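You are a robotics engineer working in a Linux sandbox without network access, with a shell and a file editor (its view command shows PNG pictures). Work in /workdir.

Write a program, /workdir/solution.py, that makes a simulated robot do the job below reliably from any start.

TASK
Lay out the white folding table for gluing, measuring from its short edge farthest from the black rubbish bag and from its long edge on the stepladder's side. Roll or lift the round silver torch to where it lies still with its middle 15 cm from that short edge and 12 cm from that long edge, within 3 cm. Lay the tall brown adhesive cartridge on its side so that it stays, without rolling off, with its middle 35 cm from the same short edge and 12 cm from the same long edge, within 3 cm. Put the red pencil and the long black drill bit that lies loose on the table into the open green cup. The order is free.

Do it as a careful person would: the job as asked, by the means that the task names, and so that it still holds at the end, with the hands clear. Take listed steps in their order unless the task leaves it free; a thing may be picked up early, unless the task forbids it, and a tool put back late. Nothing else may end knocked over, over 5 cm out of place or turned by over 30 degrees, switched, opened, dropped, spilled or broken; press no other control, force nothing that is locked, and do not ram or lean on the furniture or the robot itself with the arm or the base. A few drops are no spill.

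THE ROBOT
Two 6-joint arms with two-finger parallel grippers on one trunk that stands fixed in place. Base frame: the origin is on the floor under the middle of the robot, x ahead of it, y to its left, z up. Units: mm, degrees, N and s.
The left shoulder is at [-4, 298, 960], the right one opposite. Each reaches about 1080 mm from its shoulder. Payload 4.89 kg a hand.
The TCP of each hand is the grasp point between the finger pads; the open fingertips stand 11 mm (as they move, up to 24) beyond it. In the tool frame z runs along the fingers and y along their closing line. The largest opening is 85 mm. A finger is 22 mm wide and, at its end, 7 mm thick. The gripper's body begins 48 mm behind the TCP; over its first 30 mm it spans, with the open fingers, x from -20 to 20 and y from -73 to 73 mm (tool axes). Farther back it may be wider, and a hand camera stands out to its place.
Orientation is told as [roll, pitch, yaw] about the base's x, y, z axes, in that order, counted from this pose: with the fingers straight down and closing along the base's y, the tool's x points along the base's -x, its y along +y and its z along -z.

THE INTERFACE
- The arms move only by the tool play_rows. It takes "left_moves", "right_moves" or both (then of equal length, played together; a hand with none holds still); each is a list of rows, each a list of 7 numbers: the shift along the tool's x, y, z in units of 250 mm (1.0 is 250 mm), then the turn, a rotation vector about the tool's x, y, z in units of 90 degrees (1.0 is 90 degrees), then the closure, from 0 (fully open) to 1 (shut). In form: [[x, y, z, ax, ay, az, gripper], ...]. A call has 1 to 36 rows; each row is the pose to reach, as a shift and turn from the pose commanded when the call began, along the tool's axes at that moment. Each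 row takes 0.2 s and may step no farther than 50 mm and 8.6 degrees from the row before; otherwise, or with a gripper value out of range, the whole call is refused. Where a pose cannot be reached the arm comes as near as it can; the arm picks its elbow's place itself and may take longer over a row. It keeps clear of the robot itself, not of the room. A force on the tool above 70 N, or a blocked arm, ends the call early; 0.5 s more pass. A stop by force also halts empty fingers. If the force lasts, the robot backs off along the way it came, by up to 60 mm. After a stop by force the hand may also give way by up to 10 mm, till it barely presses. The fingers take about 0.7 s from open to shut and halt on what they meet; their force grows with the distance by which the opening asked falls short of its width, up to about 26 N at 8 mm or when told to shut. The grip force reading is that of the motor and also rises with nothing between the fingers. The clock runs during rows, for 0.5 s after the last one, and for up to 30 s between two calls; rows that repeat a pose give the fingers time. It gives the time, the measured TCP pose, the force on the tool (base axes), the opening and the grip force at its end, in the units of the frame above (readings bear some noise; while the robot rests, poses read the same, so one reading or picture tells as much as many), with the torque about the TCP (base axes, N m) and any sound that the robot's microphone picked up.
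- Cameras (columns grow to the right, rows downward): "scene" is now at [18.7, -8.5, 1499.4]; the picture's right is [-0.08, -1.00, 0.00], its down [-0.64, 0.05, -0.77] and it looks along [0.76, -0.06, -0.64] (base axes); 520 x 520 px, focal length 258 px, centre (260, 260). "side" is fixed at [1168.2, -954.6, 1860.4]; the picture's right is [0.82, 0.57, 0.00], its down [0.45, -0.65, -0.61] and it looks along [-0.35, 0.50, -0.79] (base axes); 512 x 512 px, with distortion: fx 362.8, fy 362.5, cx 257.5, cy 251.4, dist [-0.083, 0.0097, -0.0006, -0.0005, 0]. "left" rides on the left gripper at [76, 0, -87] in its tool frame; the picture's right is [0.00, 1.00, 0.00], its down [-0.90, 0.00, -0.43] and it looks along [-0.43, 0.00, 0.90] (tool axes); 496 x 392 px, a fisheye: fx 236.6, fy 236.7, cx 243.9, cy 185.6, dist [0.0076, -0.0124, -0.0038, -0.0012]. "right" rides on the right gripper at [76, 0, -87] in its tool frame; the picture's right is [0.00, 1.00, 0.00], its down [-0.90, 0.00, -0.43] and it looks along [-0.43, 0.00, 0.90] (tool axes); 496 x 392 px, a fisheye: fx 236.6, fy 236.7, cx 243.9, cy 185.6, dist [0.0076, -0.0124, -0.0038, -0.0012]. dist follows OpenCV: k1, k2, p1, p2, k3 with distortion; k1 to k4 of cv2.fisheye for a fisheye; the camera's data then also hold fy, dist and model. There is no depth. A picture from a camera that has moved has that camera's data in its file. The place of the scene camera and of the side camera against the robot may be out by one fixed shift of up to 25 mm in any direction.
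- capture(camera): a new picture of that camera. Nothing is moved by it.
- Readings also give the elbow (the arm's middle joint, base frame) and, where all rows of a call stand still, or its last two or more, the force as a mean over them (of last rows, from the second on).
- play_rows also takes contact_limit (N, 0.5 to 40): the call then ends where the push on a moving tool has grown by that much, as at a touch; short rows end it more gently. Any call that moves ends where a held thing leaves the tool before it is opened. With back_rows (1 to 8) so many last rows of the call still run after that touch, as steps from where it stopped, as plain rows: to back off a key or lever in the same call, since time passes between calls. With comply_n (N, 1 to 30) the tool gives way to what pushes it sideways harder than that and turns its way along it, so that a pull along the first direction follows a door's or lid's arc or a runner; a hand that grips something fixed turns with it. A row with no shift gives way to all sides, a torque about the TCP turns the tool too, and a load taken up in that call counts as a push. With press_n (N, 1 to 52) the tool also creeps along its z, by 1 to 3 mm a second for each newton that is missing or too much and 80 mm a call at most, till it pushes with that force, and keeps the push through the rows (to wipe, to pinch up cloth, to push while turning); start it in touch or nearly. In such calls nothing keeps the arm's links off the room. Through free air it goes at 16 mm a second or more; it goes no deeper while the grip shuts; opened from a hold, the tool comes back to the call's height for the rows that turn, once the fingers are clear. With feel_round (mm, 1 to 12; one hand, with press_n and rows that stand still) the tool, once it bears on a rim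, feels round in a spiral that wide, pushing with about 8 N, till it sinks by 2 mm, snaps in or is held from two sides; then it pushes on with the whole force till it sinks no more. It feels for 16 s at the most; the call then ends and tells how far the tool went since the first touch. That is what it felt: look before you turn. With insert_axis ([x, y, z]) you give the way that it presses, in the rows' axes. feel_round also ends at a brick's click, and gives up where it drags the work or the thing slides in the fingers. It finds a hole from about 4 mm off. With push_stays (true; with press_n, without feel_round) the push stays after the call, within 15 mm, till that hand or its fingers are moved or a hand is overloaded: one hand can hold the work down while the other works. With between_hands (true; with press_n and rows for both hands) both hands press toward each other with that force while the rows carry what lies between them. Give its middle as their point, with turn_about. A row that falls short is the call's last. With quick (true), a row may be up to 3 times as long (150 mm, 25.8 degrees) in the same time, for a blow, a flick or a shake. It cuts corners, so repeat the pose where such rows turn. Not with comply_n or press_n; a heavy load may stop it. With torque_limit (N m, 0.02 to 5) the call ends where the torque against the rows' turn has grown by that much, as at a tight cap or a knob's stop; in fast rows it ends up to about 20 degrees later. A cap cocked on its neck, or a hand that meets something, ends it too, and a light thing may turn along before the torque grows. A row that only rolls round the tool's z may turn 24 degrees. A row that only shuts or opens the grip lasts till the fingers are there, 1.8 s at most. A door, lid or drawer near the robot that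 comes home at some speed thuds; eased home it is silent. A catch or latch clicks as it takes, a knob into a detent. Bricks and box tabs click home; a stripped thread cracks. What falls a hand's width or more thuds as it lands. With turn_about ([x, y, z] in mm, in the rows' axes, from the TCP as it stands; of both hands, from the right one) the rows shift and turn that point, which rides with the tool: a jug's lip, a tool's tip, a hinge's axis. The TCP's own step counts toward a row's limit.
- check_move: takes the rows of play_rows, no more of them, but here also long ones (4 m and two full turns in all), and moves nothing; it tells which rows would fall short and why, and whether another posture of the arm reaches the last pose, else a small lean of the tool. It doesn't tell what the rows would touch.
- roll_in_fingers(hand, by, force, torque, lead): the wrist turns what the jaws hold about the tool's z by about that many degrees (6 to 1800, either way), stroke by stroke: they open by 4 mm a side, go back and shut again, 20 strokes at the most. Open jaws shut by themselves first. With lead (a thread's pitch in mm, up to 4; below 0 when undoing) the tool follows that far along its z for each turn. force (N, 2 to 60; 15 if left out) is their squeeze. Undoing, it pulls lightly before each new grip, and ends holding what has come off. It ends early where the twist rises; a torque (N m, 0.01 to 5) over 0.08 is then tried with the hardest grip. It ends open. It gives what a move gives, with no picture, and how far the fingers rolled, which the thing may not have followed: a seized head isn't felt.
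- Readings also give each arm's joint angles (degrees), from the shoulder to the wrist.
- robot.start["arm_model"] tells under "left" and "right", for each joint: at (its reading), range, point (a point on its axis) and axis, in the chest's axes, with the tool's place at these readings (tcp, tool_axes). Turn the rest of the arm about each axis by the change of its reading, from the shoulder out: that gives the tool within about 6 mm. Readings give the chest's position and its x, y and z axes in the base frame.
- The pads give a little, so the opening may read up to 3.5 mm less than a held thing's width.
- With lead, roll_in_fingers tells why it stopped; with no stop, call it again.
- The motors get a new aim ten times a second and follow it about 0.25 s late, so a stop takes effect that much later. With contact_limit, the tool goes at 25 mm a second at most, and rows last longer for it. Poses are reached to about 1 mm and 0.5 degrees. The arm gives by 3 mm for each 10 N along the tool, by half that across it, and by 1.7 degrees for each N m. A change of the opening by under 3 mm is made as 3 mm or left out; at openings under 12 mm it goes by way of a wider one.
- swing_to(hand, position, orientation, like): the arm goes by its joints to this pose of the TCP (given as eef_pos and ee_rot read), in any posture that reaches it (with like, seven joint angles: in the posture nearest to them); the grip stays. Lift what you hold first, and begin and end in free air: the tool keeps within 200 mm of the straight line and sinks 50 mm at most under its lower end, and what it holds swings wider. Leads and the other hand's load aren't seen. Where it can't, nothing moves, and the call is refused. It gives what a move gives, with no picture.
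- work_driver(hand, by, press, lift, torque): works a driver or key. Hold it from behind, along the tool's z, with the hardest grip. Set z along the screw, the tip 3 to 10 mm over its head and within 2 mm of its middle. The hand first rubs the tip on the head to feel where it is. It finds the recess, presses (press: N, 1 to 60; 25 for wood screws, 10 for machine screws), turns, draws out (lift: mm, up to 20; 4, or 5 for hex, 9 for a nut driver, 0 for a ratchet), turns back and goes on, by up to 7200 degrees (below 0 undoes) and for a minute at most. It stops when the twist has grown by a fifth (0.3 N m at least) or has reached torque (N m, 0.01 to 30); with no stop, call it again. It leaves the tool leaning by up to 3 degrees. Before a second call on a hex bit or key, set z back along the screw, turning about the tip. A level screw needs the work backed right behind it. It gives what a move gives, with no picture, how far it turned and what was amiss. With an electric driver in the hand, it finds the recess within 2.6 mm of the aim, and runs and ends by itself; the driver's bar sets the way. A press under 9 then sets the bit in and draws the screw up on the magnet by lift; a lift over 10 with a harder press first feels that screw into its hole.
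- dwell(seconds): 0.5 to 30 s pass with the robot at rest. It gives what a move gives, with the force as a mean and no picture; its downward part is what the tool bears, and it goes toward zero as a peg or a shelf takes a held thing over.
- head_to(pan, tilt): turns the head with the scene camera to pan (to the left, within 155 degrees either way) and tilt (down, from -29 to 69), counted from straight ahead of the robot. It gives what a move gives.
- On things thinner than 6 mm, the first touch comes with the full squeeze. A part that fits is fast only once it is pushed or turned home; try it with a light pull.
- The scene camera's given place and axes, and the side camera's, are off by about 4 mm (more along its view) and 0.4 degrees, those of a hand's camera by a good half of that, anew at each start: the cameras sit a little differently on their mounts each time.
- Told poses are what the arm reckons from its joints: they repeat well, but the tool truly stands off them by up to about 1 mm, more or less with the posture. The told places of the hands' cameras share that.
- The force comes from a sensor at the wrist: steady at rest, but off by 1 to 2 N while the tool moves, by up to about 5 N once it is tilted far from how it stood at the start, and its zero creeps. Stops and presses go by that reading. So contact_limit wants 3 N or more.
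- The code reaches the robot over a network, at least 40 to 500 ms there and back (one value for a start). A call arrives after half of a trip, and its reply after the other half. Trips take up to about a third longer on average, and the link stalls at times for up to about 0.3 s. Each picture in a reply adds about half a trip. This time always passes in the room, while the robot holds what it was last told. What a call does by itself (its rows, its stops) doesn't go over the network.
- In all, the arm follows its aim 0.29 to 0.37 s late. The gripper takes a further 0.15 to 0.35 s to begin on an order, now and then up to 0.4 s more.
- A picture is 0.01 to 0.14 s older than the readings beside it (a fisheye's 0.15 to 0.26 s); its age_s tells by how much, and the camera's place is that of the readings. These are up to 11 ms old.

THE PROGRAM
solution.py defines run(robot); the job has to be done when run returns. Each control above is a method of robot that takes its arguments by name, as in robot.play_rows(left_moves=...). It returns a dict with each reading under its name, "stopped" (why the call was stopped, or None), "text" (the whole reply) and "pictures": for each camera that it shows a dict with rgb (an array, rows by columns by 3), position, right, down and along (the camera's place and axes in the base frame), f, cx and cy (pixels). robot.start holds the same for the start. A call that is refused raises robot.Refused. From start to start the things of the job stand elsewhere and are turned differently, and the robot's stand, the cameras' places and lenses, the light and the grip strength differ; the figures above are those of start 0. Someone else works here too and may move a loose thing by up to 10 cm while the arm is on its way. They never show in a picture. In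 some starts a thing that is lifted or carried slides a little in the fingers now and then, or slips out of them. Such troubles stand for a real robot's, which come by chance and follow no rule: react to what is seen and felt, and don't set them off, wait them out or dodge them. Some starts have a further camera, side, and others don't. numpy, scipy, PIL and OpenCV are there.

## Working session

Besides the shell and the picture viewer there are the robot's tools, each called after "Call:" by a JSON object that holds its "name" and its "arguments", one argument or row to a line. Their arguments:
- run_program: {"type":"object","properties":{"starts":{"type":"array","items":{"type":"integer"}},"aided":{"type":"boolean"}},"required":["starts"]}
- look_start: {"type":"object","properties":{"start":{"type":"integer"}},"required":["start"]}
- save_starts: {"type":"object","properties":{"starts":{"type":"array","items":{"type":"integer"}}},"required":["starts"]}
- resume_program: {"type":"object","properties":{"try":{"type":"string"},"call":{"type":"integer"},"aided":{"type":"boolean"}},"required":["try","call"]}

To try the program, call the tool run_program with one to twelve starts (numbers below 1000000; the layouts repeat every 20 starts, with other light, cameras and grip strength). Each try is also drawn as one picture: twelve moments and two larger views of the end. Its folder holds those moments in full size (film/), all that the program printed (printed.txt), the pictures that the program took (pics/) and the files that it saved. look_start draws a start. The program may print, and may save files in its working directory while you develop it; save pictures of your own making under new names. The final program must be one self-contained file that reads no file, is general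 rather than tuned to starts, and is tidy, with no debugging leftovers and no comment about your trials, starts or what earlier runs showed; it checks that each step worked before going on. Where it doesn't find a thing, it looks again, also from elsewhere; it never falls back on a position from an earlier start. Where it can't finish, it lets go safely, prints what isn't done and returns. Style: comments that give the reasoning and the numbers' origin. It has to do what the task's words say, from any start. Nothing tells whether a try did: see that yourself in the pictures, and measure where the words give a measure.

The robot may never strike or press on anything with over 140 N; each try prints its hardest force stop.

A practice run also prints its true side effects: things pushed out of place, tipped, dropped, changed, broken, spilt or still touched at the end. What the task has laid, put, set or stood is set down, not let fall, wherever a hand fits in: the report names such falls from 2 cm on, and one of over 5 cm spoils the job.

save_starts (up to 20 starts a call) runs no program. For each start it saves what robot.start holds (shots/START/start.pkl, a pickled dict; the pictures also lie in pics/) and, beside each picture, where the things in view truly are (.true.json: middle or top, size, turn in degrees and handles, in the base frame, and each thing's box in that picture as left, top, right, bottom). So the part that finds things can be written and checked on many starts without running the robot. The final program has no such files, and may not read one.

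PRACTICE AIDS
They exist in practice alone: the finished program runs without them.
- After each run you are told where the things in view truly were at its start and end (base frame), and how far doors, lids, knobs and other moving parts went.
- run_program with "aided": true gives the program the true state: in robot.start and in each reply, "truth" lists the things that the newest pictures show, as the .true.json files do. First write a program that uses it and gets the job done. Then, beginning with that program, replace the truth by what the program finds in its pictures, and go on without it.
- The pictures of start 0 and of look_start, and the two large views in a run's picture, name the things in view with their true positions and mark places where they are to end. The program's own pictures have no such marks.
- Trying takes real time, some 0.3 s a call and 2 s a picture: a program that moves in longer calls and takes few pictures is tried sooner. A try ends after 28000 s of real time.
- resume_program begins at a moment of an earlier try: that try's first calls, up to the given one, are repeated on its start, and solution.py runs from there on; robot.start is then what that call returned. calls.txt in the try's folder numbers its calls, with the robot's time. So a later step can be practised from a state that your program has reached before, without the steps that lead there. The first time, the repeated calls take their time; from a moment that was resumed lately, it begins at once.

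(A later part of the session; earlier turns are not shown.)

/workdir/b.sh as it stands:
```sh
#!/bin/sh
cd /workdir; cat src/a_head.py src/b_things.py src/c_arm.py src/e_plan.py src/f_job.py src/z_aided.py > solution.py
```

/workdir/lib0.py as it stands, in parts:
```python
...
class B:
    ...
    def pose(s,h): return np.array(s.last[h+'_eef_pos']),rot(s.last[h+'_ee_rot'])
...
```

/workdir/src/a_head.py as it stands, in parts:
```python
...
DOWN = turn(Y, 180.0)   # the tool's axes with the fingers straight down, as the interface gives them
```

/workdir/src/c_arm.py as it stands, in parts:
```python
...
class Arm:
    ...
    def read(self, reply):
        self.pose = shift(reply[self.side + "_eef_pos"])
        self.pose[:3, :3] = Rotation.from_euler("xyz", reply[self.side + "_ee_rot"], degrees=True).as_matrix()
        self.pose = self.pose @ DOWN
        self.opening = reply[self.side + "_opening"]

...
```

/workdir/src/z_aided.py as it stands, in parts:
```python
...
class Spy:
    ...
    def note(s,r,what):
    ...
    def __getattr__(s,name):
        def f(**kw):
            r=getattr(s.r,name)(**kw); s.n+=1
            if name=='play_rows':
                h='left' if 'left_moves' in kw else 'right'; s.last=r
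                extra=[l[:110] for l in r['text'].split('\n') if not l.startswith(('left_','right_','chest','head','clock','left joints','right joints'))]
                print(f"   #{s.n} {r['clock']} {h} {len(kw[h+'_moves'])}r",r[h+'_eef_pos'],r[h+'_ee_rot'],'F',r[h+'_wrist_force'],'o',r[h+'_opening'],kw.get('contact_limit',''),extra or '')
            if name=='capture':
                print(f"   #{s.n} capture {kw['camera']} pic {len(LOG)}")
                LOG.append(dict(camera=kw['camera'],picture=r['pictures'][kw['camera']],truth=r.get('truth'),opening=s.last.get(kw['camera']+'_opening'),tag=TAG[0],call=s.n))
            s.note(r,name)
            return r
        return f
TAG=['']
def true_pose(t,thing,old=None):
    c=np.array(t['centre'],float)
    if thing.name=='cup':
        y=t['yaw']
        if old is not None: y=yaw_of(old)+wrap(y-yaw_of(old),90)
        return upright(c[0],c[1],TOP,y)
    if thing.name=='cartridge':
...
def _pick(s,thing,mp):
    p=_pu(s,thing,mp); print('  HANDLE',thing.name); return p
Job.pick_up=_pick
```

Call:
{"name": "run_program", "arguments": {
  "starts": [2,4,5,6,7,8,9,10],
  "aided": true
}}

```text
start 2: the program ran to its end; ended at 229 s after 106 calls; force stops 0; side effects: none; picture: runs/007_start2/film.png
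truly, at the start (base frame, mm): torch middle [698.0, 420.0, 902.0], turned 0.0 degrees; adhesive cartridge middle [817.0, -9.0, 1022.0], turned 176.0 degrees; carpenter pencil middle [688.0, -64.0, 883.0], turned -20.0 degrees; green parts cup middle [596.0, 53.0, 935.0], turned 5.0 degrees; twist drill bit middle [573.0, -425.0, 884.0], turned 61.0 degrees; cam fitting middle [610.0, 70.0, 890.0], turned 2.0 degrees; cam fitting middle [612.0, 39.0, 890.0], turned 7.0 degrees; cedar shim middle [660.0, -135.0, 884.0], turned 6.0 degrees; cedar shim middle [665.0, -175.0, 884.0], turned 9.0 degrees; lid middle [830.0, -115.0, 1120.0], turned -115.0 degrees; impact driver middle [680.0, -450.0, 1018.0], turned 10.0 degrees; impact driver direction switch middle [691.0, -452.0, 1039.0], slid to 0.0 (shut 0.0, open 7.0); plinth clip pack middle [705.0, -290.0, 896.0], turned 22.0 degrees; impact driver trigger middle [713.0, -444.0, 1025.0], slid to -0.0 (shut 0.0, open 8.0); water bottle middle [830.0, -115.0, 1001.0], turned -115.0 degrees; impact driver chuck middle [759.0, -436.0, 1071.0], turned to 0.0 degrees (shut 0.0, open 360.0)
truly, at the end (base frame, mm): torch middle [664.0, 364.0, 902.0], turned 0.0 degrees; adhesive cartridge middle [648.0, 152.0, 903.0], turned 56.0 degrees; carpenter pencil middle [605.0, 56.0, 937.0], turned -122.0 degrees; green parts cup middle [597.0, 53.0, 935.0], turned 5.0 degrees; twist drill bit middle [596.0, 53.0, 900.0], turned 140.0 degrees; impact driver middle [680.0, -450.0, 1018.0], turned 10.0 degrees; impact driver chuck middle [759.0, -436.0, 1071.0], turned to 0.0 degrees (shut 0.0, open 360.0); impact driver battery middle [685.0, -449.0, 908.0], turned 10.0 degrees
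truly, parts that move: impact driver direction switch slides from 0 (shut) to 7 (open) mm: 0 at the start, 0 to 0 on the way, 0 at the end; impact driver trigger slides from 0 (shut) to 8 (open) mm: -0 at the start, -0 to -0 on the way, -0 at the end; impact driver chuck turns from 0 (shut) to 360 (open) degrees: 0 at the start, 0 to 0 on the way, 0 at the end; impact driver battery release catch turns from 0 (shut) to 14 (open) degrees: -0 at the start, -0 to -0 on the way, -0 at the end; organizer right latch turns from 0 (shut) to 60 (open) degrees: 0 at the start, 0 to 0 on the way, 0 at the end; open hinge carton front flap turns from 0 (shut) to 120 (open) degrees: 62 at the start, 61.9 to 62 on the way, 61.9 at the end; organizer left latch turns from 0 (shut) to 60 (open) degrees: 0 at the start, 0 to 0 on the way, 0 at the end; open hinge carton right flap turns from 0 (shut) to 120 (open) degrees: 92 at the start, 92 to 92 on the way, 92 at the end
not done: []

start 4: the program ran to its end; ended at 316 s after 129 calls; force stops 0; side effects: none; picture: runs/007_start4/film.png
truly, at the start (base frame, mm): torch middle [668.0, 360.0, 902.0], turned 0.0 degrees; folding table top [844.0, -200.0, 880.0], turned -90.0 degrees; adhesive cartridge middle [778.0, -111.0, 1022.0], turned 115.0 degrees; carpenter pencil middle [641.0, -183.0, 883.0], turned -176.0 degrees; green parts cup middle [603.0, 43.0, 935.0], turned -89.0 degrees; twist drill bit middle [575.0, -410.0, 884.0], turned -86.0 degrees
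truly, at the end (base frame, mm): torch middle [664.0, 263.0, 902.0], turned -1.0 degrees; folding table top [844.0, -200.0, 880.0], turned -90.0 degrees; adhesive cartridge middle [666.0, 56.0, 904.0], turned 30.0 degrees; carpenter pencil middle [589.0, 4.0, 931.0], turned -134.0 degrees; green parts cup middle [591.0, 6.0, 935.0], turned -89.0 degrees; twist drill bit middle [591.0, 6.0, 900.0], turned -44.0 degrees; impact driver middle [680.0, -550.0, 1018.0], turned 10.0 degrees; impact driver trigger middle [713.0, -544.0, 1025.0], slid to -0.0 (shut 0.0, open 8.0); impact driver chuck middle [759.0, -536.0, 1071.0], turned to 0.0 degrees (shut 0.0, open 360.0); impact driver battery middle [685.0, -549.0, 908.0], turned 10.0 degrees; plinth clip pack middle [705.0, -390.0, 896.0], turned 22.0 degrees
truly, parts that move: impact driver direction switch slides from 0 (shut) to 7 (open) mm: 0 at the start, 0 to 0 on the way, 0 at the end; impact driver trigger slides from 0 (shut) to 8 (open) mm: -0 at the start, -0 to -0 on the way, -0 at the end; impact driver chuck turns from 0 (shut) to 360 (open) degrees: 0 at the start, 0 to 0 on the way, 0 at the end; organizer right latch turns from 0 (shut) to 60 (open) degrees: 0 at the start, 0 to 0 on the way, 0 at the end; impact driver battery release catch turns from 0 (shut) to 14 (open) degrees: -0 at the start, -0 to -0 on the way, -0 at the end; open hinge carton front flap turns from 0 (shut) to 120 (open) degrees: 62 at the start, 61.8 to 62 on the way, 61.8 at the end; open hinge carton right flap turns from 0 (shut) to 120 (open) degrees: 92 at the start, 92 to 92 on the way, 92 at the end; organizer left latch turns from 0 (shut) to 60 (open) degrees: 0 at the start, 0 to 0 on the way, 0 at the end
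not done: []

start 5: the program ran to its end; ended at 327 s after 126 calls; force stops 0; side effects: none; picture: runs/007_start5/film.png
truly, at the start (base frame, mm): torch middle [754.0, 258.0, 902.0], turned 0.0 degrees; folding table top [894.0, -200.0, 880.0], turned -90.0 degrees; adhesive cartridge middle [918.0, -114.0, 1022.0], turned 88.0 degrees; carpenter pencil middle [690.0, -177.0, 883.0], turned 3.0 degrees; green parts cup middle [689.0, -14.0, 935.0], turned 86.0 degrees; twist drill bit middle [625.0, -410.0, 884.0], turned -86.0 degrees
truly, at the end (base frame, mm): torch middle [714.0, 263.0, 902.0], turned 0.0 degrees; folding table top [894.0, -200.0, 880.0], turned -90.0 degrees; adhesive cartridge middle [710.0, 52.0, 904.0], turned 66.0 degrees; carpenter pencil middle [700.0, -40.0, 942.0], turned 86.0 degrees; green parts cup middle [681.0, -34.0, 935.0], turned 86.0 degrees; twist drill bit middle [682.0, -34.0, 900.0], turned -49.0 degrees; impact driver middle [730.0, -550.0, 1018.0], turned 10.0 degrees; impact driver trigger middle [763.0, -544.0, 1025.0], slid to -0.0 (shut 0.0, open 8.0); impact driver chuck middle [809.0, -536.0, 1071.0], turned to 0.0 degrees (shut 0.0, open 360.0)
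truly, parts that move: impact driver trigger slides from 0 (shut) to 8 (open) mm: -0 at the start, -0 to -0 on the way, -0 at the end; impact driver chuck turns from 0 (shut) to 360 (open) degrees: 0 at the start, 0 to 0 on the way, 0 at the end; impact driver direction switch slides from 0 (shut) to 7 (open) mm: 0 at the start, 0 to 0 on the way, 0 at the end; open hinge carton front flap turns from 0 (shut) to 120 (open) degrees: 62 at the start, 62 to 62 on the way, 62 at the end; open hinge carton right flap turns from 0 (shut) to 120 (open) degrees: 92 at the start, 92 to 92 on the way, 92 at the end; impact driver battery release catch turns from 0 (shut) to 14 (open) degrees: -0 at the start, -0 to -0 on the way, -0 at the end; organizer right latch turns from 0 (shut) to 60 (open) degrees: 0 at the start, 0 to 0 on the way, 0 at the end; organizer left latch turns from 0 (shut) to 60 (open) degrees: 0 at the start, 0 to 0 on the way, 0 at the end
not done: []

start 6: the program ran to its end; ended at 266 s after 124 calls; force stops 0; side effects: none; picture: runs/007_start6/film.png
truly, at the start (base frame, mm): torch middle [747.0, 215.0, 902.0], turned 0.0 degrees; folding table top [894.0, -200.0, 880.0], turned -90.0 degrees; adhesive cartridge middle [917.0, -102.0, 1022.0], turned 98.0 degrees; carpenter pencil middle [738.0, -164.0, 883.0], turned -20.0 degrees; green parts cup middle [658.0, 25.0, 935.0], turned -166.0 degrees; twist drill bit middle [625.0, -410.0, 884.0], turned -86.0 degrees; lid middle [880.0, -215.0, 1120.0], turned -115.0 degrees; cedar shim middle [710.0, -235.0, 884.0], turned 6.0 degrees; cedar shim middle [715.0, -275.0, 884.0], turned 9.0 degrees; impact driver middle [730.0, -550.0, 1018.0], turned 10.0 degrees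; impact driver direction switch middle [741.0, -552.0, 1039.0], slid to 0.0 (shut 0.0, open 7.0); impact driver trigger middle [763.0, -544.0, 1025.0], slid to -0.0 (shut 0.0, open 8.0)
truly, at the end (base frame, mm): torch middle [714.0, 263.0, 902.0], turned -1.0 degrees; folding table top [894.0, -200.0, 880.0], turned -90.0 degrees; adhesive cartridge middle [715.0, 59.0, 904.0], turned 25.0 degrees; carpenter pencil middle [664.0, 38.0, 958.0], turned -70.0 degrees; green parts cup middle [654.0, 7.0, 935.0], turned -156.0 degrees; twist drill bit middle [655.0, 7.0, 900.0], turned -110.0 degrees; impact driver middle [730.0, -550.0, 1018.0], turned 10.0 degrees; impact driver trigger middle [763.0, -544.0, 1025.0], slid to -0.0 (shut 0.0, open 8.0); impact driver chuck middle [809.0, -536.0, 1071.0], turned to 0.0 degrees (shut 0.0, open 360.0); impact driver battery middle [735.0, -549.0, 908.0], turned 10.0 degrees
truly, parts that move: impact driver direction switch slides from 0 (shut) to 7 (open) mm: 0 at the start, 0 to 0 on the way, 0 at the end; impact driver trigger slides from 0 (shut) to 8 (open) mm: -0 at the start, -0 to -0 on the way, -0 at the end; impact driver chuck turns from 0 (shut) to 360 (open) degrees: 0 at the start, 0 to 0 on the way, 0 at the end; open hinge carton front flap turns from 0 (shut) to 120 (open) degrees: 62 at the start, 61.8 to 62 on the way, 61.8 at the end; open hinge carton right flap turns from 0 (shut) to 120 (open) degrees: 92 at the start, 92 to 92 on the way, 92 at the end; impact driver battery release catch turns from 0 (shut) to 14 (open) degrees: -0 at the start, -0 to -0 on the way, -0 at the end; organizer right latch turns from 0 (shut) to 60 (open) degrees: 0 at the start, 0 to 0 on the way, 0 at the end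; organizer left latch turns from 0 (shut) to 60 (open) degrees: 0 at the start, 0 to 0 on the way, 0 at the end
not done: []

start 7: the program ran to its end; ended at 294 s after 125 calls; force stops 0; side effects: none; picture: runs/007_start7/film.png
truly, at the start (base frame, mm): torch middle [759.0, 388.0, 902.0], turned 0.0 degrees; folding table top [894.0, -150.0, 880.0], turned -90.0 degrees; adhesive cartridge middle [886.0, -62.0, 1022.0], turned 78.0 degrees; carpenter pencil middle [738.0, -114.0, 883.0], turned -20.0 degrees; green parts cup middle [759.0, 43.0, 935.0], turned -145.0 degrees; twist drill bit middle [625.0, -360.0, 884.0], turned -86.0 degrees
truly, at the end (base frame, mm): torch middle [713.0, 313.0, 902.0], turned 0.0 degrees; folding table top [894.0, -150.0, 880.0], turned -90.0 degrees; adhesive cartridge middle [700.0, 113.0, 904.0], turned 180.0 degrees; carpenter pencil middle [789.0, 60.0, 942.0], turned -145.0 degrees; green parts cup middle [796.0, 43.0, 935.0], turned -145.0 degrees; twist drill bit middle [796.0, 42.0, 900.0], turned -100.0 degrees; impact driver middle [730.0, -500.0, 1018.0], turned 10.0 degrees; impact driver direction switch middle [741.0, -502.0, 1039.0], slid to 0.0 (shut 0.0, open 7.0); impact driver trigger middle [763.0, -494.0, 1025.0], slid to -0.0 (shut 0.0, open 8.0); impact driver chuck middle [809.0, -486.0, 1071.0], turned to 0.0 degrees (shut 0.0, open 360.0); impact driver battery middle [735.0, -499.0, 908.0], turned 10.0 degrees
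truly, parts that move: impact driver direction switch slides from 0 (shut) to 7 (open) mm: 0 at the start, 0 to 0 on the way, 0 at the end; impact driver trigger slides from 0 (shut) to 8 (open) mm: -0 at the start, -0 to -0 on the way, -0 at the end; impact driver chuck turns from 0 (shut) to 360 (open) degrees: 0 at the start, 0 to 0 on the way, 0 at the end; open hinge carton front flap turns from 0 (shut) to 120 (open) degrees: 62 at the start, 61.8 to 62 on the way, 61.8 at the end; organizer left latch turns from 0 (shut) to 60 (open) degrees: 0 at the start, 0 to 0 on the way, 0 at the end; open hinge carton right flap turns from 0 (shut) to 120 (open) degrees: 92 at the start, 92 to 92 on the way, 92 at the end; impact driver battery release catch turns from 0 (shut) to 14 (open) degrees: -0 at the start, -0 to -0 on the way, -0 at the end; organizer right latch turns from 0 (shut) to 60 (open) degrees: 0 at the start, 0 to 0 on the way, 0 at the end
not done: []

start 8: the program ran to its end; ended at 238 s after 101 calls; force stops 0; side effects: none; picture: runs/007_start8/film.png
truly, at the start (base frame, mm): torch middle [787.0, 291.0, 902.0], turned 0.0 degrees; folding table top [894.0, -200.0, 880.0], turned -90.0 degrees; adhesive cartridge middle [890.0, -101.0, 1022.0], turned 75.0 degrees; carpenter pencil middle [738.0, -164.0, 883.0], turned -20.0 degrees; green parts cup middle [668.0, -33.0, 935.0], turned 101.0 degrees; twist drill bit middle [625.0, -410.0, 884.0], turned -86.0 degrees; cedar shim middle [710.0, -235.0, 884.0], turned 6.0 degrees; cedar shim middle [715.0, -275.0, 884.0], turned 9.0 degrees; lid middle [880.0, -215.0, 1120.0], turned -115.0 degrees
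truly, at the end (base frame, mm): torch middle [714.0, 263.0, 902.0], turned -1.0 degrees; folding table top [894.0, -200.0, 880.0], turned -90.0 degrees; adhesive cartridge middle [702.0, 63.0, 904.0], turned -125.0 degrees; carpenter pencil middle [672.0, -42.0, 937.0], turned 155.0 degrees; green parts cup middle [668.0, -33.0, 935.0], turned 101.0 degrees; twist drill bit middle [668.0, -33.0, 900.0], turned -124.0 degrees; impact driver middle [730.0, -550.0, 1018.0], turned 10.0 degrees; impact driver direction switch middle [741.0, -552.0, 1039.0], slid to 0.0 (shut 0.0, open 7.0); impact driver trigger middle [763.0, -544.0, 1025.0], slid to -0.0 (shut 0.0, open 8.0); impact driver chuck middle [809.0, -536.0, 1071.0], turned to 0.0 degrees (shut 0.0, open 360.0); impact driver battery middle [735.0, -549.0, 908.0], turned 10.0 degrees
truly, parts that move: impact driver direction switch slides from 0 (shut) to 7 (open) mm: 0 at the start, 0 to 0 on the way, 0 at the end; impact driver trigger slides from 0 (shut) to 8 (open) mm: -0 at the start, -0 to -0 on the way, -0 at the end; impact driver chuck turns from 0 (shut) to 360 (open) degrees: 0 at the start, 0 to 0 on the way, 0 at the end; open hinge carton front flap turns from 0 (shut) to 120 (open) degrees: 62 at the start, 61.9 to 62 on the way, 61.9 at the end; open hinge carton right flap turns from 0 (shut) to 120 (open) degrees: 92 at the start, 92 to 92 on the way, 92 at the end; impact driver battery release catch turns from 0 (shut) to 14 (open) degrees: -0 at the start, -0 to -0 on the way, -0 at the end; organizer right latch turns from 0 (shut) to 60 (open) degrees: 0 at the start, 0 to 0 on the way, 0 at the end; organizer left latch turns from 0 (shut) to 60 (open) degrees: 0 at the start, 0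 to 0 on the way, 0 at the end
not done: []

start 9: the program ran to its end; ended at 287 s after 126 calls; force stops 0; side effects: none; picture: runs/007_start9/film.png
truly, at the start (base frame, mm): torch middle [776.0, 374.0, 902.0], turned 0.0 degrees; folding table top [894.0, -100.0, 880.0], turned -90.0 degrees; adhesive cartridge middle [860.0, -14.0, 1022.0], turned 121.0 degrees; carpenter pencil middle [738.0, -64.0, 883.0], turned -20.0 degrees; green parts cup middle [732.0, 73.0, 935.0], turned -141.0 degrees; twist drill bit middle [625.0, -310.0, 884.0], turned -86.0 degrees; cedar shim middle [710.0, -135.0, 884.0], turned 6.0 degrees; cedar shim middle [715.0, -175.0, 884.0], turned 9.0 degrees; lid middle [880.0, -115.0, 1120.0], turned -115.0 degrees; impact driver middle [730.0, -450.0, 1018.0], turned 10.0 degrees
truly, at the end (base frame, mm): torch middle [714.0, 364.0, 902.0], turned -1.0 degrees; folding table top [894.0, -100.0, 880.0], turned -90.0 degrees; adhesive cartridge middle [709.0, 151.0, 904.0], turned -115.0 degrees; carpenter pencil middle [708.0, 68.0, 942.0], turned -129.0 degrees; green parts cup middle [721.0, 51.0, 935.0], turned -131.0 degrees; twist drill bit middle [721.0, 51.0, 900.0], turned -86.0 degrees; impact driver middle [730.0, -450.0, 1018.0], turned 10.0 degrees; impact driver direction switch middle [741.0, -452.0, 1039.0], slid to 0.0 (shut 0.0, open 7.0); impact driver trigger middle [763.0, -444.0, 1025.0], slid to -0.0 (shut 0.0, open 8.0); impact driver chuck middle [809.0, -436.0, 1071.0], turned to 0.0 degrees (shut 0.0, open 360.0); impact driver battery middle [735.0, -449.0, 908.0], turned 10.0 degrees
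truly, parts that move: impact driver direction switch slides from 0 (shut) to 7 (open) mm: 0 at the start, 0 to 0 on the way, 0 at the end; impact driver trigger slides from 0 (shut) to 8 (open) mm: -0 at the start, -0 to -0 on the way, -0 at the end; impact driver chuck turns from 0 (shut) to 360 (open) degrees: 0 at the start, 0 to 0 on the way, 0 at the end; open hinge carton front flap turns from 0 (shut) to 120 (open) degrees: 62 at the start, 62 to 62 on the way, 62 at the end; organizer left latch turns from 0 (shut) to 60 (open) degrees: 0 at the start, 0 to 0 on the way, 0 at the end; open hinge carton right flap turns from 0 (shut) to 120 (open) degrees: 92 at the start, 92 to 92 on the way, 92 at the end; impact driver battery release catch turns from 0 (shut) to 14 (open) degrees: -0 at the start, -0 to -0 on the way, -0 at the end; organizer right latch turns from 0 (shut) to 60 (open) degrees: 0 at the start, 0 to 0 on the way, 0 at the end
not done: []

start 10: the program ran to its end; ended at 323 s after 139 calls; force stops 0; side effects: none; picture: runs/007_start10/film.png
truly, at the start (base frame, mm): torch middle [701.0, 250.0, 902.0], turned 0.0 degrees; folding table top [844.0, -200.0, 880.0], turned -90.0 degrees; adhesive cartridge middle [820.0, -104.0, 1022.0], turned -165.0 degrees; carpenter pencil middle [693.0, -144.0, 883.0], turned 39.0 degrees; green parts cup middle [653.0, -5.0, 935.0], turned 78.0 degrees; twist drill bit middle [575.0, -410.0, 884.0], turned -86.0 degrees; impact driver middle [680.0, -550.0, 1018.0], turned 10.0 degrees; lid middle [830.0, -215.0, 1120.0], turned -115.0 degrees; cedar shim middle [665.0, -275.0, 884.0], turned 9.0 degrees; cedar shim middle [660.0, -235.0, 884.0], turned 6.0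 degrees; impact driver trigger middle [713.0, -544.0, 1025.0], slid to -0.0 (shut 0.0, open 8.0); impact driver chuck middle [759.0, -536.0, 1071.0], turned to 0.0 degrees (shut 0.0, open 360.0); plinth clip pack middle [705.0, -390.0, 896.0], turned 22.0 degrees; organizer left latch middle [807.0, -339.0, 957.0], turned to 0.0 degrees (shut 0.0, open 60.0)
truly, at the end (base frame, mm): torch middle [664.0, 263.0, 902.0], turned 0.0 degrees; folding table top [844.0, -200.0, 880.0], turned -90.0 degrees; adhesive cartridge middle [660.0, 55.0, 904.0], turned -115.0 degrees; carpenter pencil middle [641.0, -30.0, 932.0], turned 25.0 degrees; green parts cup middle [644.0, -29.0, 935.0], turned 68.0 degrees; twist drill bit middle [644.0, -29.0, 900.0], turned -67.0 degrees; impact driver middle [680.0, -550.0, 1018.0], turned 10.0 degrees; impact driver trigger middle [713.0, -544.0, 1025.0], slid to -0.0 (shut 0.0, open 8.0); impact driver chuck middle [759.0, -536.0, 1071.0], turned to 0.0 degrees (shut 0.0, open 360.0); impact driver battery middle [685.0, -549.0, 908.0], turned 10.0 degrees; plinth clip pack middle [705.0, -390.0, 896.0], turned 22.0 degrees
truly, parts that move: impact driver trigger slides from 0 (shut) to 8 (open) mm: -0 at the start, -0 to -0 on the way, -0 at the end; impact driver chuck turns from 0 (shut) to 360 (open) degrees: 0 at the start, 0 to 0 on the way, 0 at the end; organizer left latch turns from 0 (shut) to 60 (open) degrees: 0 at the start, 0 to 0 on the way, 0 at the end; organizer right latch turns from 0 (shut) to 60 (open) degrees: 0 at the start, 0 to 0 on the way, 0 at the end; impact driver battery release catch turns from 0 (shut) to 14 (open) degrees: -0 at the start, -0 to -0 on the way, -0 at the end; impact driver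 direction switch slides from 0 (shut) to 7 (open) mm: 0 at the start, 0 to 0 on the way, 0 at the end; open hinge carton front flap turns from 0 (shut) to 120 (open) degrees: 62 at the start, 61.8 to 62 on the way, 61.8 at the end; open hinge carton right flap turns from 0 (shut) to 120 (open) degrees: 92 at the start, 92 to 92 on the way, 92 at the end
not done: []
```

```bash
cd /workdir; cat > lg.py <<'E'
import sys,re,glob
# short account of runs: steps, setbacks, moves of things that are not being handled
for d in sys.argv[1:]:
    out=[]; held=None
    for l in open(d+'/log.txt'):
        l=l.rstrip()
        if l.startswith('  HANDLE'): held=l.split()[1]; out.append('['+held+']')
        elif l.startswith('      moved'):
            if not(held and (held in l or held=='cup' and('pencil' in l or 'bit' in l))): out.append('\n   '+l.strip()+' @'+last)
        elif l.startswith('   #'):
            last=l.split()[0]
            if 'capture' in l and held in('torch','cartridge','cup'): held=None
            if '[\'' in l or '["' in l:
                if 'changed by as much' not in l or not ' 3 [' in l: out.append('\n   '+l.strip()[:260]+'\n')
        elif l.startswith(('  plan','laying','putting')) or 'can wait' in l: pass
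        else: out.append('\n   >> '+l[:200]+'\n')
    print('==',d,re.sub(r'\n+','\n',' '.join(out)).rstrip())
E
python lg.py runs/007_*
```

```text
== runs/007_start10 [torch] 
   moved twist drill bit [575.0, -410.0, 884.0] -> [575.0, -490.0, 884.0] -86.0 0 @#63 
   >> the fingers did not close on the bit
 [bit] [pencil] [cup] [cartridge] [cup] 
   >> not done: []
== runs/007_start2 [torch] [bit] 
   #71 118.4 right 8r [598.0, 51.1, 1011.2] [0.0, -22.1, -40.0] F [-1.2, -0.1, 2.4] o 7.7 5 ['stopped in row 8 (right hand): the force on the tool changed by as much as was asked; the commanded pose now l']
 [cartridge] [pencil] 
   >> not done: []
== runs/007_start4 [torch] [bit] [pencil] [cup] [cartridge] [cup] 
   >> not done: []
== runs/007_start5 [torch] [bit] [pencil] [cup] [cartridge] [cup] 
   >> not done: []
== runs/007_start6 [torch] [bit] [pencil] [cup] [cartridge] [cup] 
   >> not done: []
== runs/007_start7 [torch] [bit] [pencil] [cup] [cartridge] [cup] 
   >> not done: []
== runs/007_start8 [torch] [bit] [cartridge] [pencil] 
   >> not done: []
== runs/007_start9 [torch] [bit] [pencil] [cup] [cartridge] [cup] 
   >> not done: []
```

```bash
cd /workdir; grep -n -B12 -A14 "moved twist drill bit \[575" runs/007_start10/log.txt | cut -c1-150 | head -50; grep -B4 -A8 "#71 " runs/007_start2/log.txt | cut -c1-150
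```

```text
62-   #56 85.8 left 5r [645.4, 263.9, 980.2] [-0.4, 0.0, 0.3] F [-0.5, 1.0, 0.0] o 41.6  
63-   #57 88.2 left 7r [712.3, 261.6, 1090.4] [0.3, -12.0, -0.1] F [-0.5, 0.6, 0.1] o 84.8  
64-   #58 capture left pic 23
65-putting the bit into the cup
66-  plan bit right cost 11 grip [-52.  -0.  23.] [ 0.67  0.   -0.74] cam 0.67 toolz [ 0.05 -0.67 -0.74] put [109. 418.  64.] [ 0.23 -0.37 -0.9 ] tool
67-  plan bit right cost 11 grip [-52.  -0.  23.] [ 0.67  0.   -0.74] cam 0.67 toolz [ 0.05 -0.67 -0.74] put [109. 418.  64.] [ 0.23 -0.37 -0.9 ] tool
68-  plan bit right cost 11 grip [-52.  -0.  23.] [ 0.67  0.   -0.74] cam 0.67 toolz [ 0.05 -0.67 -0.74] put [109. 418.  64.] [ 0.23 -0.37 -0.9 ] tool
69-   #59 98.3 left 14r [430.0, 483.6, 1230.2] [-0.2, 0.0, -0.1] F [-0.1, -0.4, 0.4] o 84.8  
70-   #60 102.7 right 17r [571.3, -357.4, 996.5] [0.1, 42.0, 94.0] F [0.3, 0.9, -0.5] o 27.6  
71-   #61 capture right pic 24
72-   #62 104.4 right 2r [571.6, -358.2, 979.2] [0.0, 42.0, 93.9] F [0.6, 1.5, -0.3] o 27.6  
73-   #63 108.2 right 5r [571.5, -357.4, 905.9] [0.0, 42.0, 93.9] F [0.8, 1.3, 0.3] o 27.6 5 
74:      moved twist drill bit [575.0, -410.0, 884.0] -> [575.0, -490.0, 884.0] -86.0 0
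75-   #64 110.2 right 3r [571.5, -357.6, 905.9] [0.0, 42.0, 94.4] F [1.0, 1.8, 0.5] o 0.0  
76-   #65 112.3 right 3r [571.4, -357.6, 905.9] [0.0, 42.0, 94.4] F [0.9, 1.7, 0.2] o 28.1  
77-   #66 114.2 right 5r [571.4, -358.6, 997.2] [0.0, 42.0, 93.9] F [0.4, 1.2, -0.7] o 28.1  
78-the fingers did not close on the bit
79-   #67 116.0 left 4r [430.4, 483.9, 1289.9] [-0.1, 0.0, -0.1] F [-0.2, 0.0, -0.2] o 84.8  
80-   #68 118.0 left 5r [430.3, 482.7, 1230.2] [-0.2, 0.0, -0.1] F [-0.6, 0.2, -0.3] o 84.8  
81-   #69 119.8 right 4r [571.5, -358.7, 1057.0] [-0.1, 42.0, 93.9] F [0.6, 1.9, -1.0] o 28.1  
82-   #70 124.1 right 17r [428.7, -481.6, 1229.8] [0.0, -0.1, -0.2] F [0.2, 0.7, -0.5] o 84.8  
83-   #71 capture scene pic 25
84-putting the bit into the cup
85-  plan bit right cost 55 grip [-47.  -0.  24.] [ 0.5   0.   -0.87] cam -0.5 toolz [ 0.03 -0.5  -0.87] put [109. 418.  64.] [ 0.23 -0.37 -0.9 ] tool
86-  plan bit right cost 55 grip [-47.  -0.  24.] [ 0.5   0.   -0.87] cam -0.5 toolz [ 0.03 -0.5  -0.87] put [109. 418.  64.] [ 0.23 -0.37 -0.9 ] tool
87-  plan bit right cost 55 grip [-47.  -0.  24.] [ 0.5   0.   -0.87] cam -0.5 toolz [ 0.03 -0.5  -0.87] put [109. 418.  64.] [ 0.23 -0.37 -0.9 ] tool
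88-   #72 135.8 right 16r [571.5, -443.3, 997.4] [0.0, -29.9, -86.0] F [0.1, 0.7, 0.2] o 27.6  
89-   #73 capture right pic 26
90-   #74 137.5 right 2r [571.7, -443.5, 979.4] [0.0, -29.9, -85.9] F [0.4, 1.1, 0.6] o 27.6  
91-   #75 141.3 right 5r [572.1, -443.8, 907.5] [-0.1, -29.9, -85.9] F [0.0, 1.2, -0.1] o 27.6 5 
92-   #76 143.4 right 3r [572.2, -443.7, 907.6] [-0.2, -30.3, -85.8] F [-0.2, 1.0, 0.4] o 7.6  
93-  HANDLE bit
94-   #77 152.2 right 30r [654.5, -6.9, 1120.1] [0.1, 34.1, -58.3] F [0.5, 0.1, 0.2] o 7.6  
95:      moved twist drill bit [575.0, -490.0, 884.0] -> [654.0, -5.0, 1068.0] -58.0 64
96-   #78 capture right pic 27
97-   #79 153.7 right 1r [653.7, -5.8, 1118.3] [0.1, 34.1, -57.7] F [0.5, 0.1, 0.7] o 7.6  
98-   #80 159.2 right 8r [653.6, -5.4, 1004.7] [0.1, 34.1, -57.7] F [0.1, 0.4, 1.2] o 7.6 5 
99-      moved twist drill bit [654.0, -5.0, 1068.0] -> [653.0, -4.0, 952.0] -58.0 64
100-   #81 160.6 right 5r [653.4, -5.4, 1004.2] [0.1, 34.1, -58.2] F [-0.3, 1.1, 1.3] o 7.6 3 ['stopped in row 3 (right hand): the force on the tool c
101-   #82 162.5 right 3r [653.4, -5.5, 1004.2] [0.1, 34.1, -58.3] F [-0.1, 0.6, 0.9] o 20.4  
102-      moved twist drill bit [653.0, -4.0, 952.0] -> [652.0, -4.0, 900.0] -57.0 0
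103-   #83 165.0 right 8r [653.6, -5.7, 1117.9] [-0.2, 33.6, -58.0] F [0.5, 0.5, 0.4] o 20.4  
104-   #84 168.6 right 13r [699.3, -3.6, 1090.5] [0.3, -11.9, 0.1] F [0.3, -0.7, 0.1] o 85.2  
105-   #85 capture right pic 28
106-putting the pencil into the cup
107-  plan pencil left cost 25 grip [-37.  -0.  23.] [ 0.67  0.   -0.74] cam 0.67 toolz [ 0.52  0.42 -0.74] put [105. 419.  89.] [ 0.37  0.24 -0.9 ] t
108-  plan pencil left cost 25 grip [-37.  -0.  23.] [ 0.67  0.   -0.74] cam 0.67 toolz [ 0.52  0.42 -0.74] put [105. 419.  89.] [ 0.37  0.24 -0.9 ] t
109-  plan pencil left cost 25 grip [-37.  -0.  23.] [ 0.67  0.   -0.74] cam 0.67 toolz [ 0.52  0.42 -0.74] put [105. 419.  89.] [ 0.37  0.24 -0.9 ] t
   #68 111.6 right 4r [598.2, 50.8, 1123.4] [0.0, -22.1, -40.0] F [-1.2, 0.0, 0.4] o 7.7  
      moved twist drill bit [595.0, 54.0, 1101.0] -> [597.0, 52.0, 1065.0] 140.0 67
   #69 capture right pic 26
   #70 112.6 right 1r [598.3, 51.7, 1122.3] [0.0, -22.1, -40.0] F [-1.8, 0.5, 0.5] o 7.7  
   #71 118.4 right 8r [598.0, 51.1, 1011.2] [0.0, -22.1, -40.0] F [-1.2, -0.1, 2.4] o 7.7 5 ['stopped in row 8 (right hand): the force on the tool cha
      moved twist drill bit [597.0, 52.0, 1065.0] -> [596.0, 52.0, 953.0] 140.0 67
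   #72 119.6 right 6r [598.0, 51.0, 1011.1] [0.0, -22.1, -40.0] F [-1.0, -0.1, 2.2] o 7.7 3 ['stopped in row 3 (right hand): the force on the tool cha
   #73 121.3 right 3r [598.0, 51.1, 1011.1] [0.0, -22.1, -40.0] F [-1.4, -0.1, 1.3] o 20.5  
      moved twist drill bit [596.0, 52.0, 953.0] -> [596.0, 53.0, 900.0] 140.0 0
   #74 123.7 right 8r [597.8, 51.1, 1121.9] [-0.2, -21.7, -39.9] F [-1.0, 0.4, 0.4] o 20.5  
   #75 126.0 right 8r [644.4, 53.1, 1091.2] [0.1, -12.4, 0.0] F [-1.7, -0.3, 0.8] o 84.7  
   #76 capture right pic 27
putting the pencil into the cup
```

```bash
cd /workdir; python - <<'E'
s=open('src/z_aided.py').read()
s=s.replace("""            s.note(r,name)
            return r""","""            s.note(r,name)
            if name=='play_rows' and HELD[0]:
                t=[t for t in r.get('truth',[]) if NAMES.get(t['name'])==HELD[0]]
                if t:
                    R=Rotation.from_euler('xyz',r[h+'_ee_rot'],degrees=True).as_matrix()@DOWN[:3,:3]
                    rel=(np.array(t[0]['centre'])-r[h+'_eef_pos'])@R
                    if HELD[1] is None: HELD[1]=HELD[2]
                    if np.linalg.norm(rel-HELD[1])>3.5 and kw[h+'_moves'][-1][6]>.99: print('  SLID',HELD[0],'#%d'%s.n,HELD[1].round(),'->',rel.round(),'open',r[h+'_opening'],'tilt',t[0]['tilt']); HELD[1]=rel
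                if kw[h+'_moves'][-1][6]<.99: HELD[0]=None
            return r""")
s=s.replace("TAG=['']","TAG=['']; HELD=[None,None,None]")
s=s.replace("print('  HANDLE',thing.name); return p","""print('  HANDLE',thing.name)
    c=[t['centre'] for n,t in TRUTH.items() if NAMES.get(n)==thing.name]
    if c: HELD[:]=[thing.name,None,(np.array(c[0])-p.arm.pose[:3,3])@p.arm.pose[:3,:3]]
    return p""")
open('src/z_aided.py','w').write(s)
E
./b.sh; python fake.py 1 | tail -2
```

```text
not done: []
cpu 33 sim 181
```

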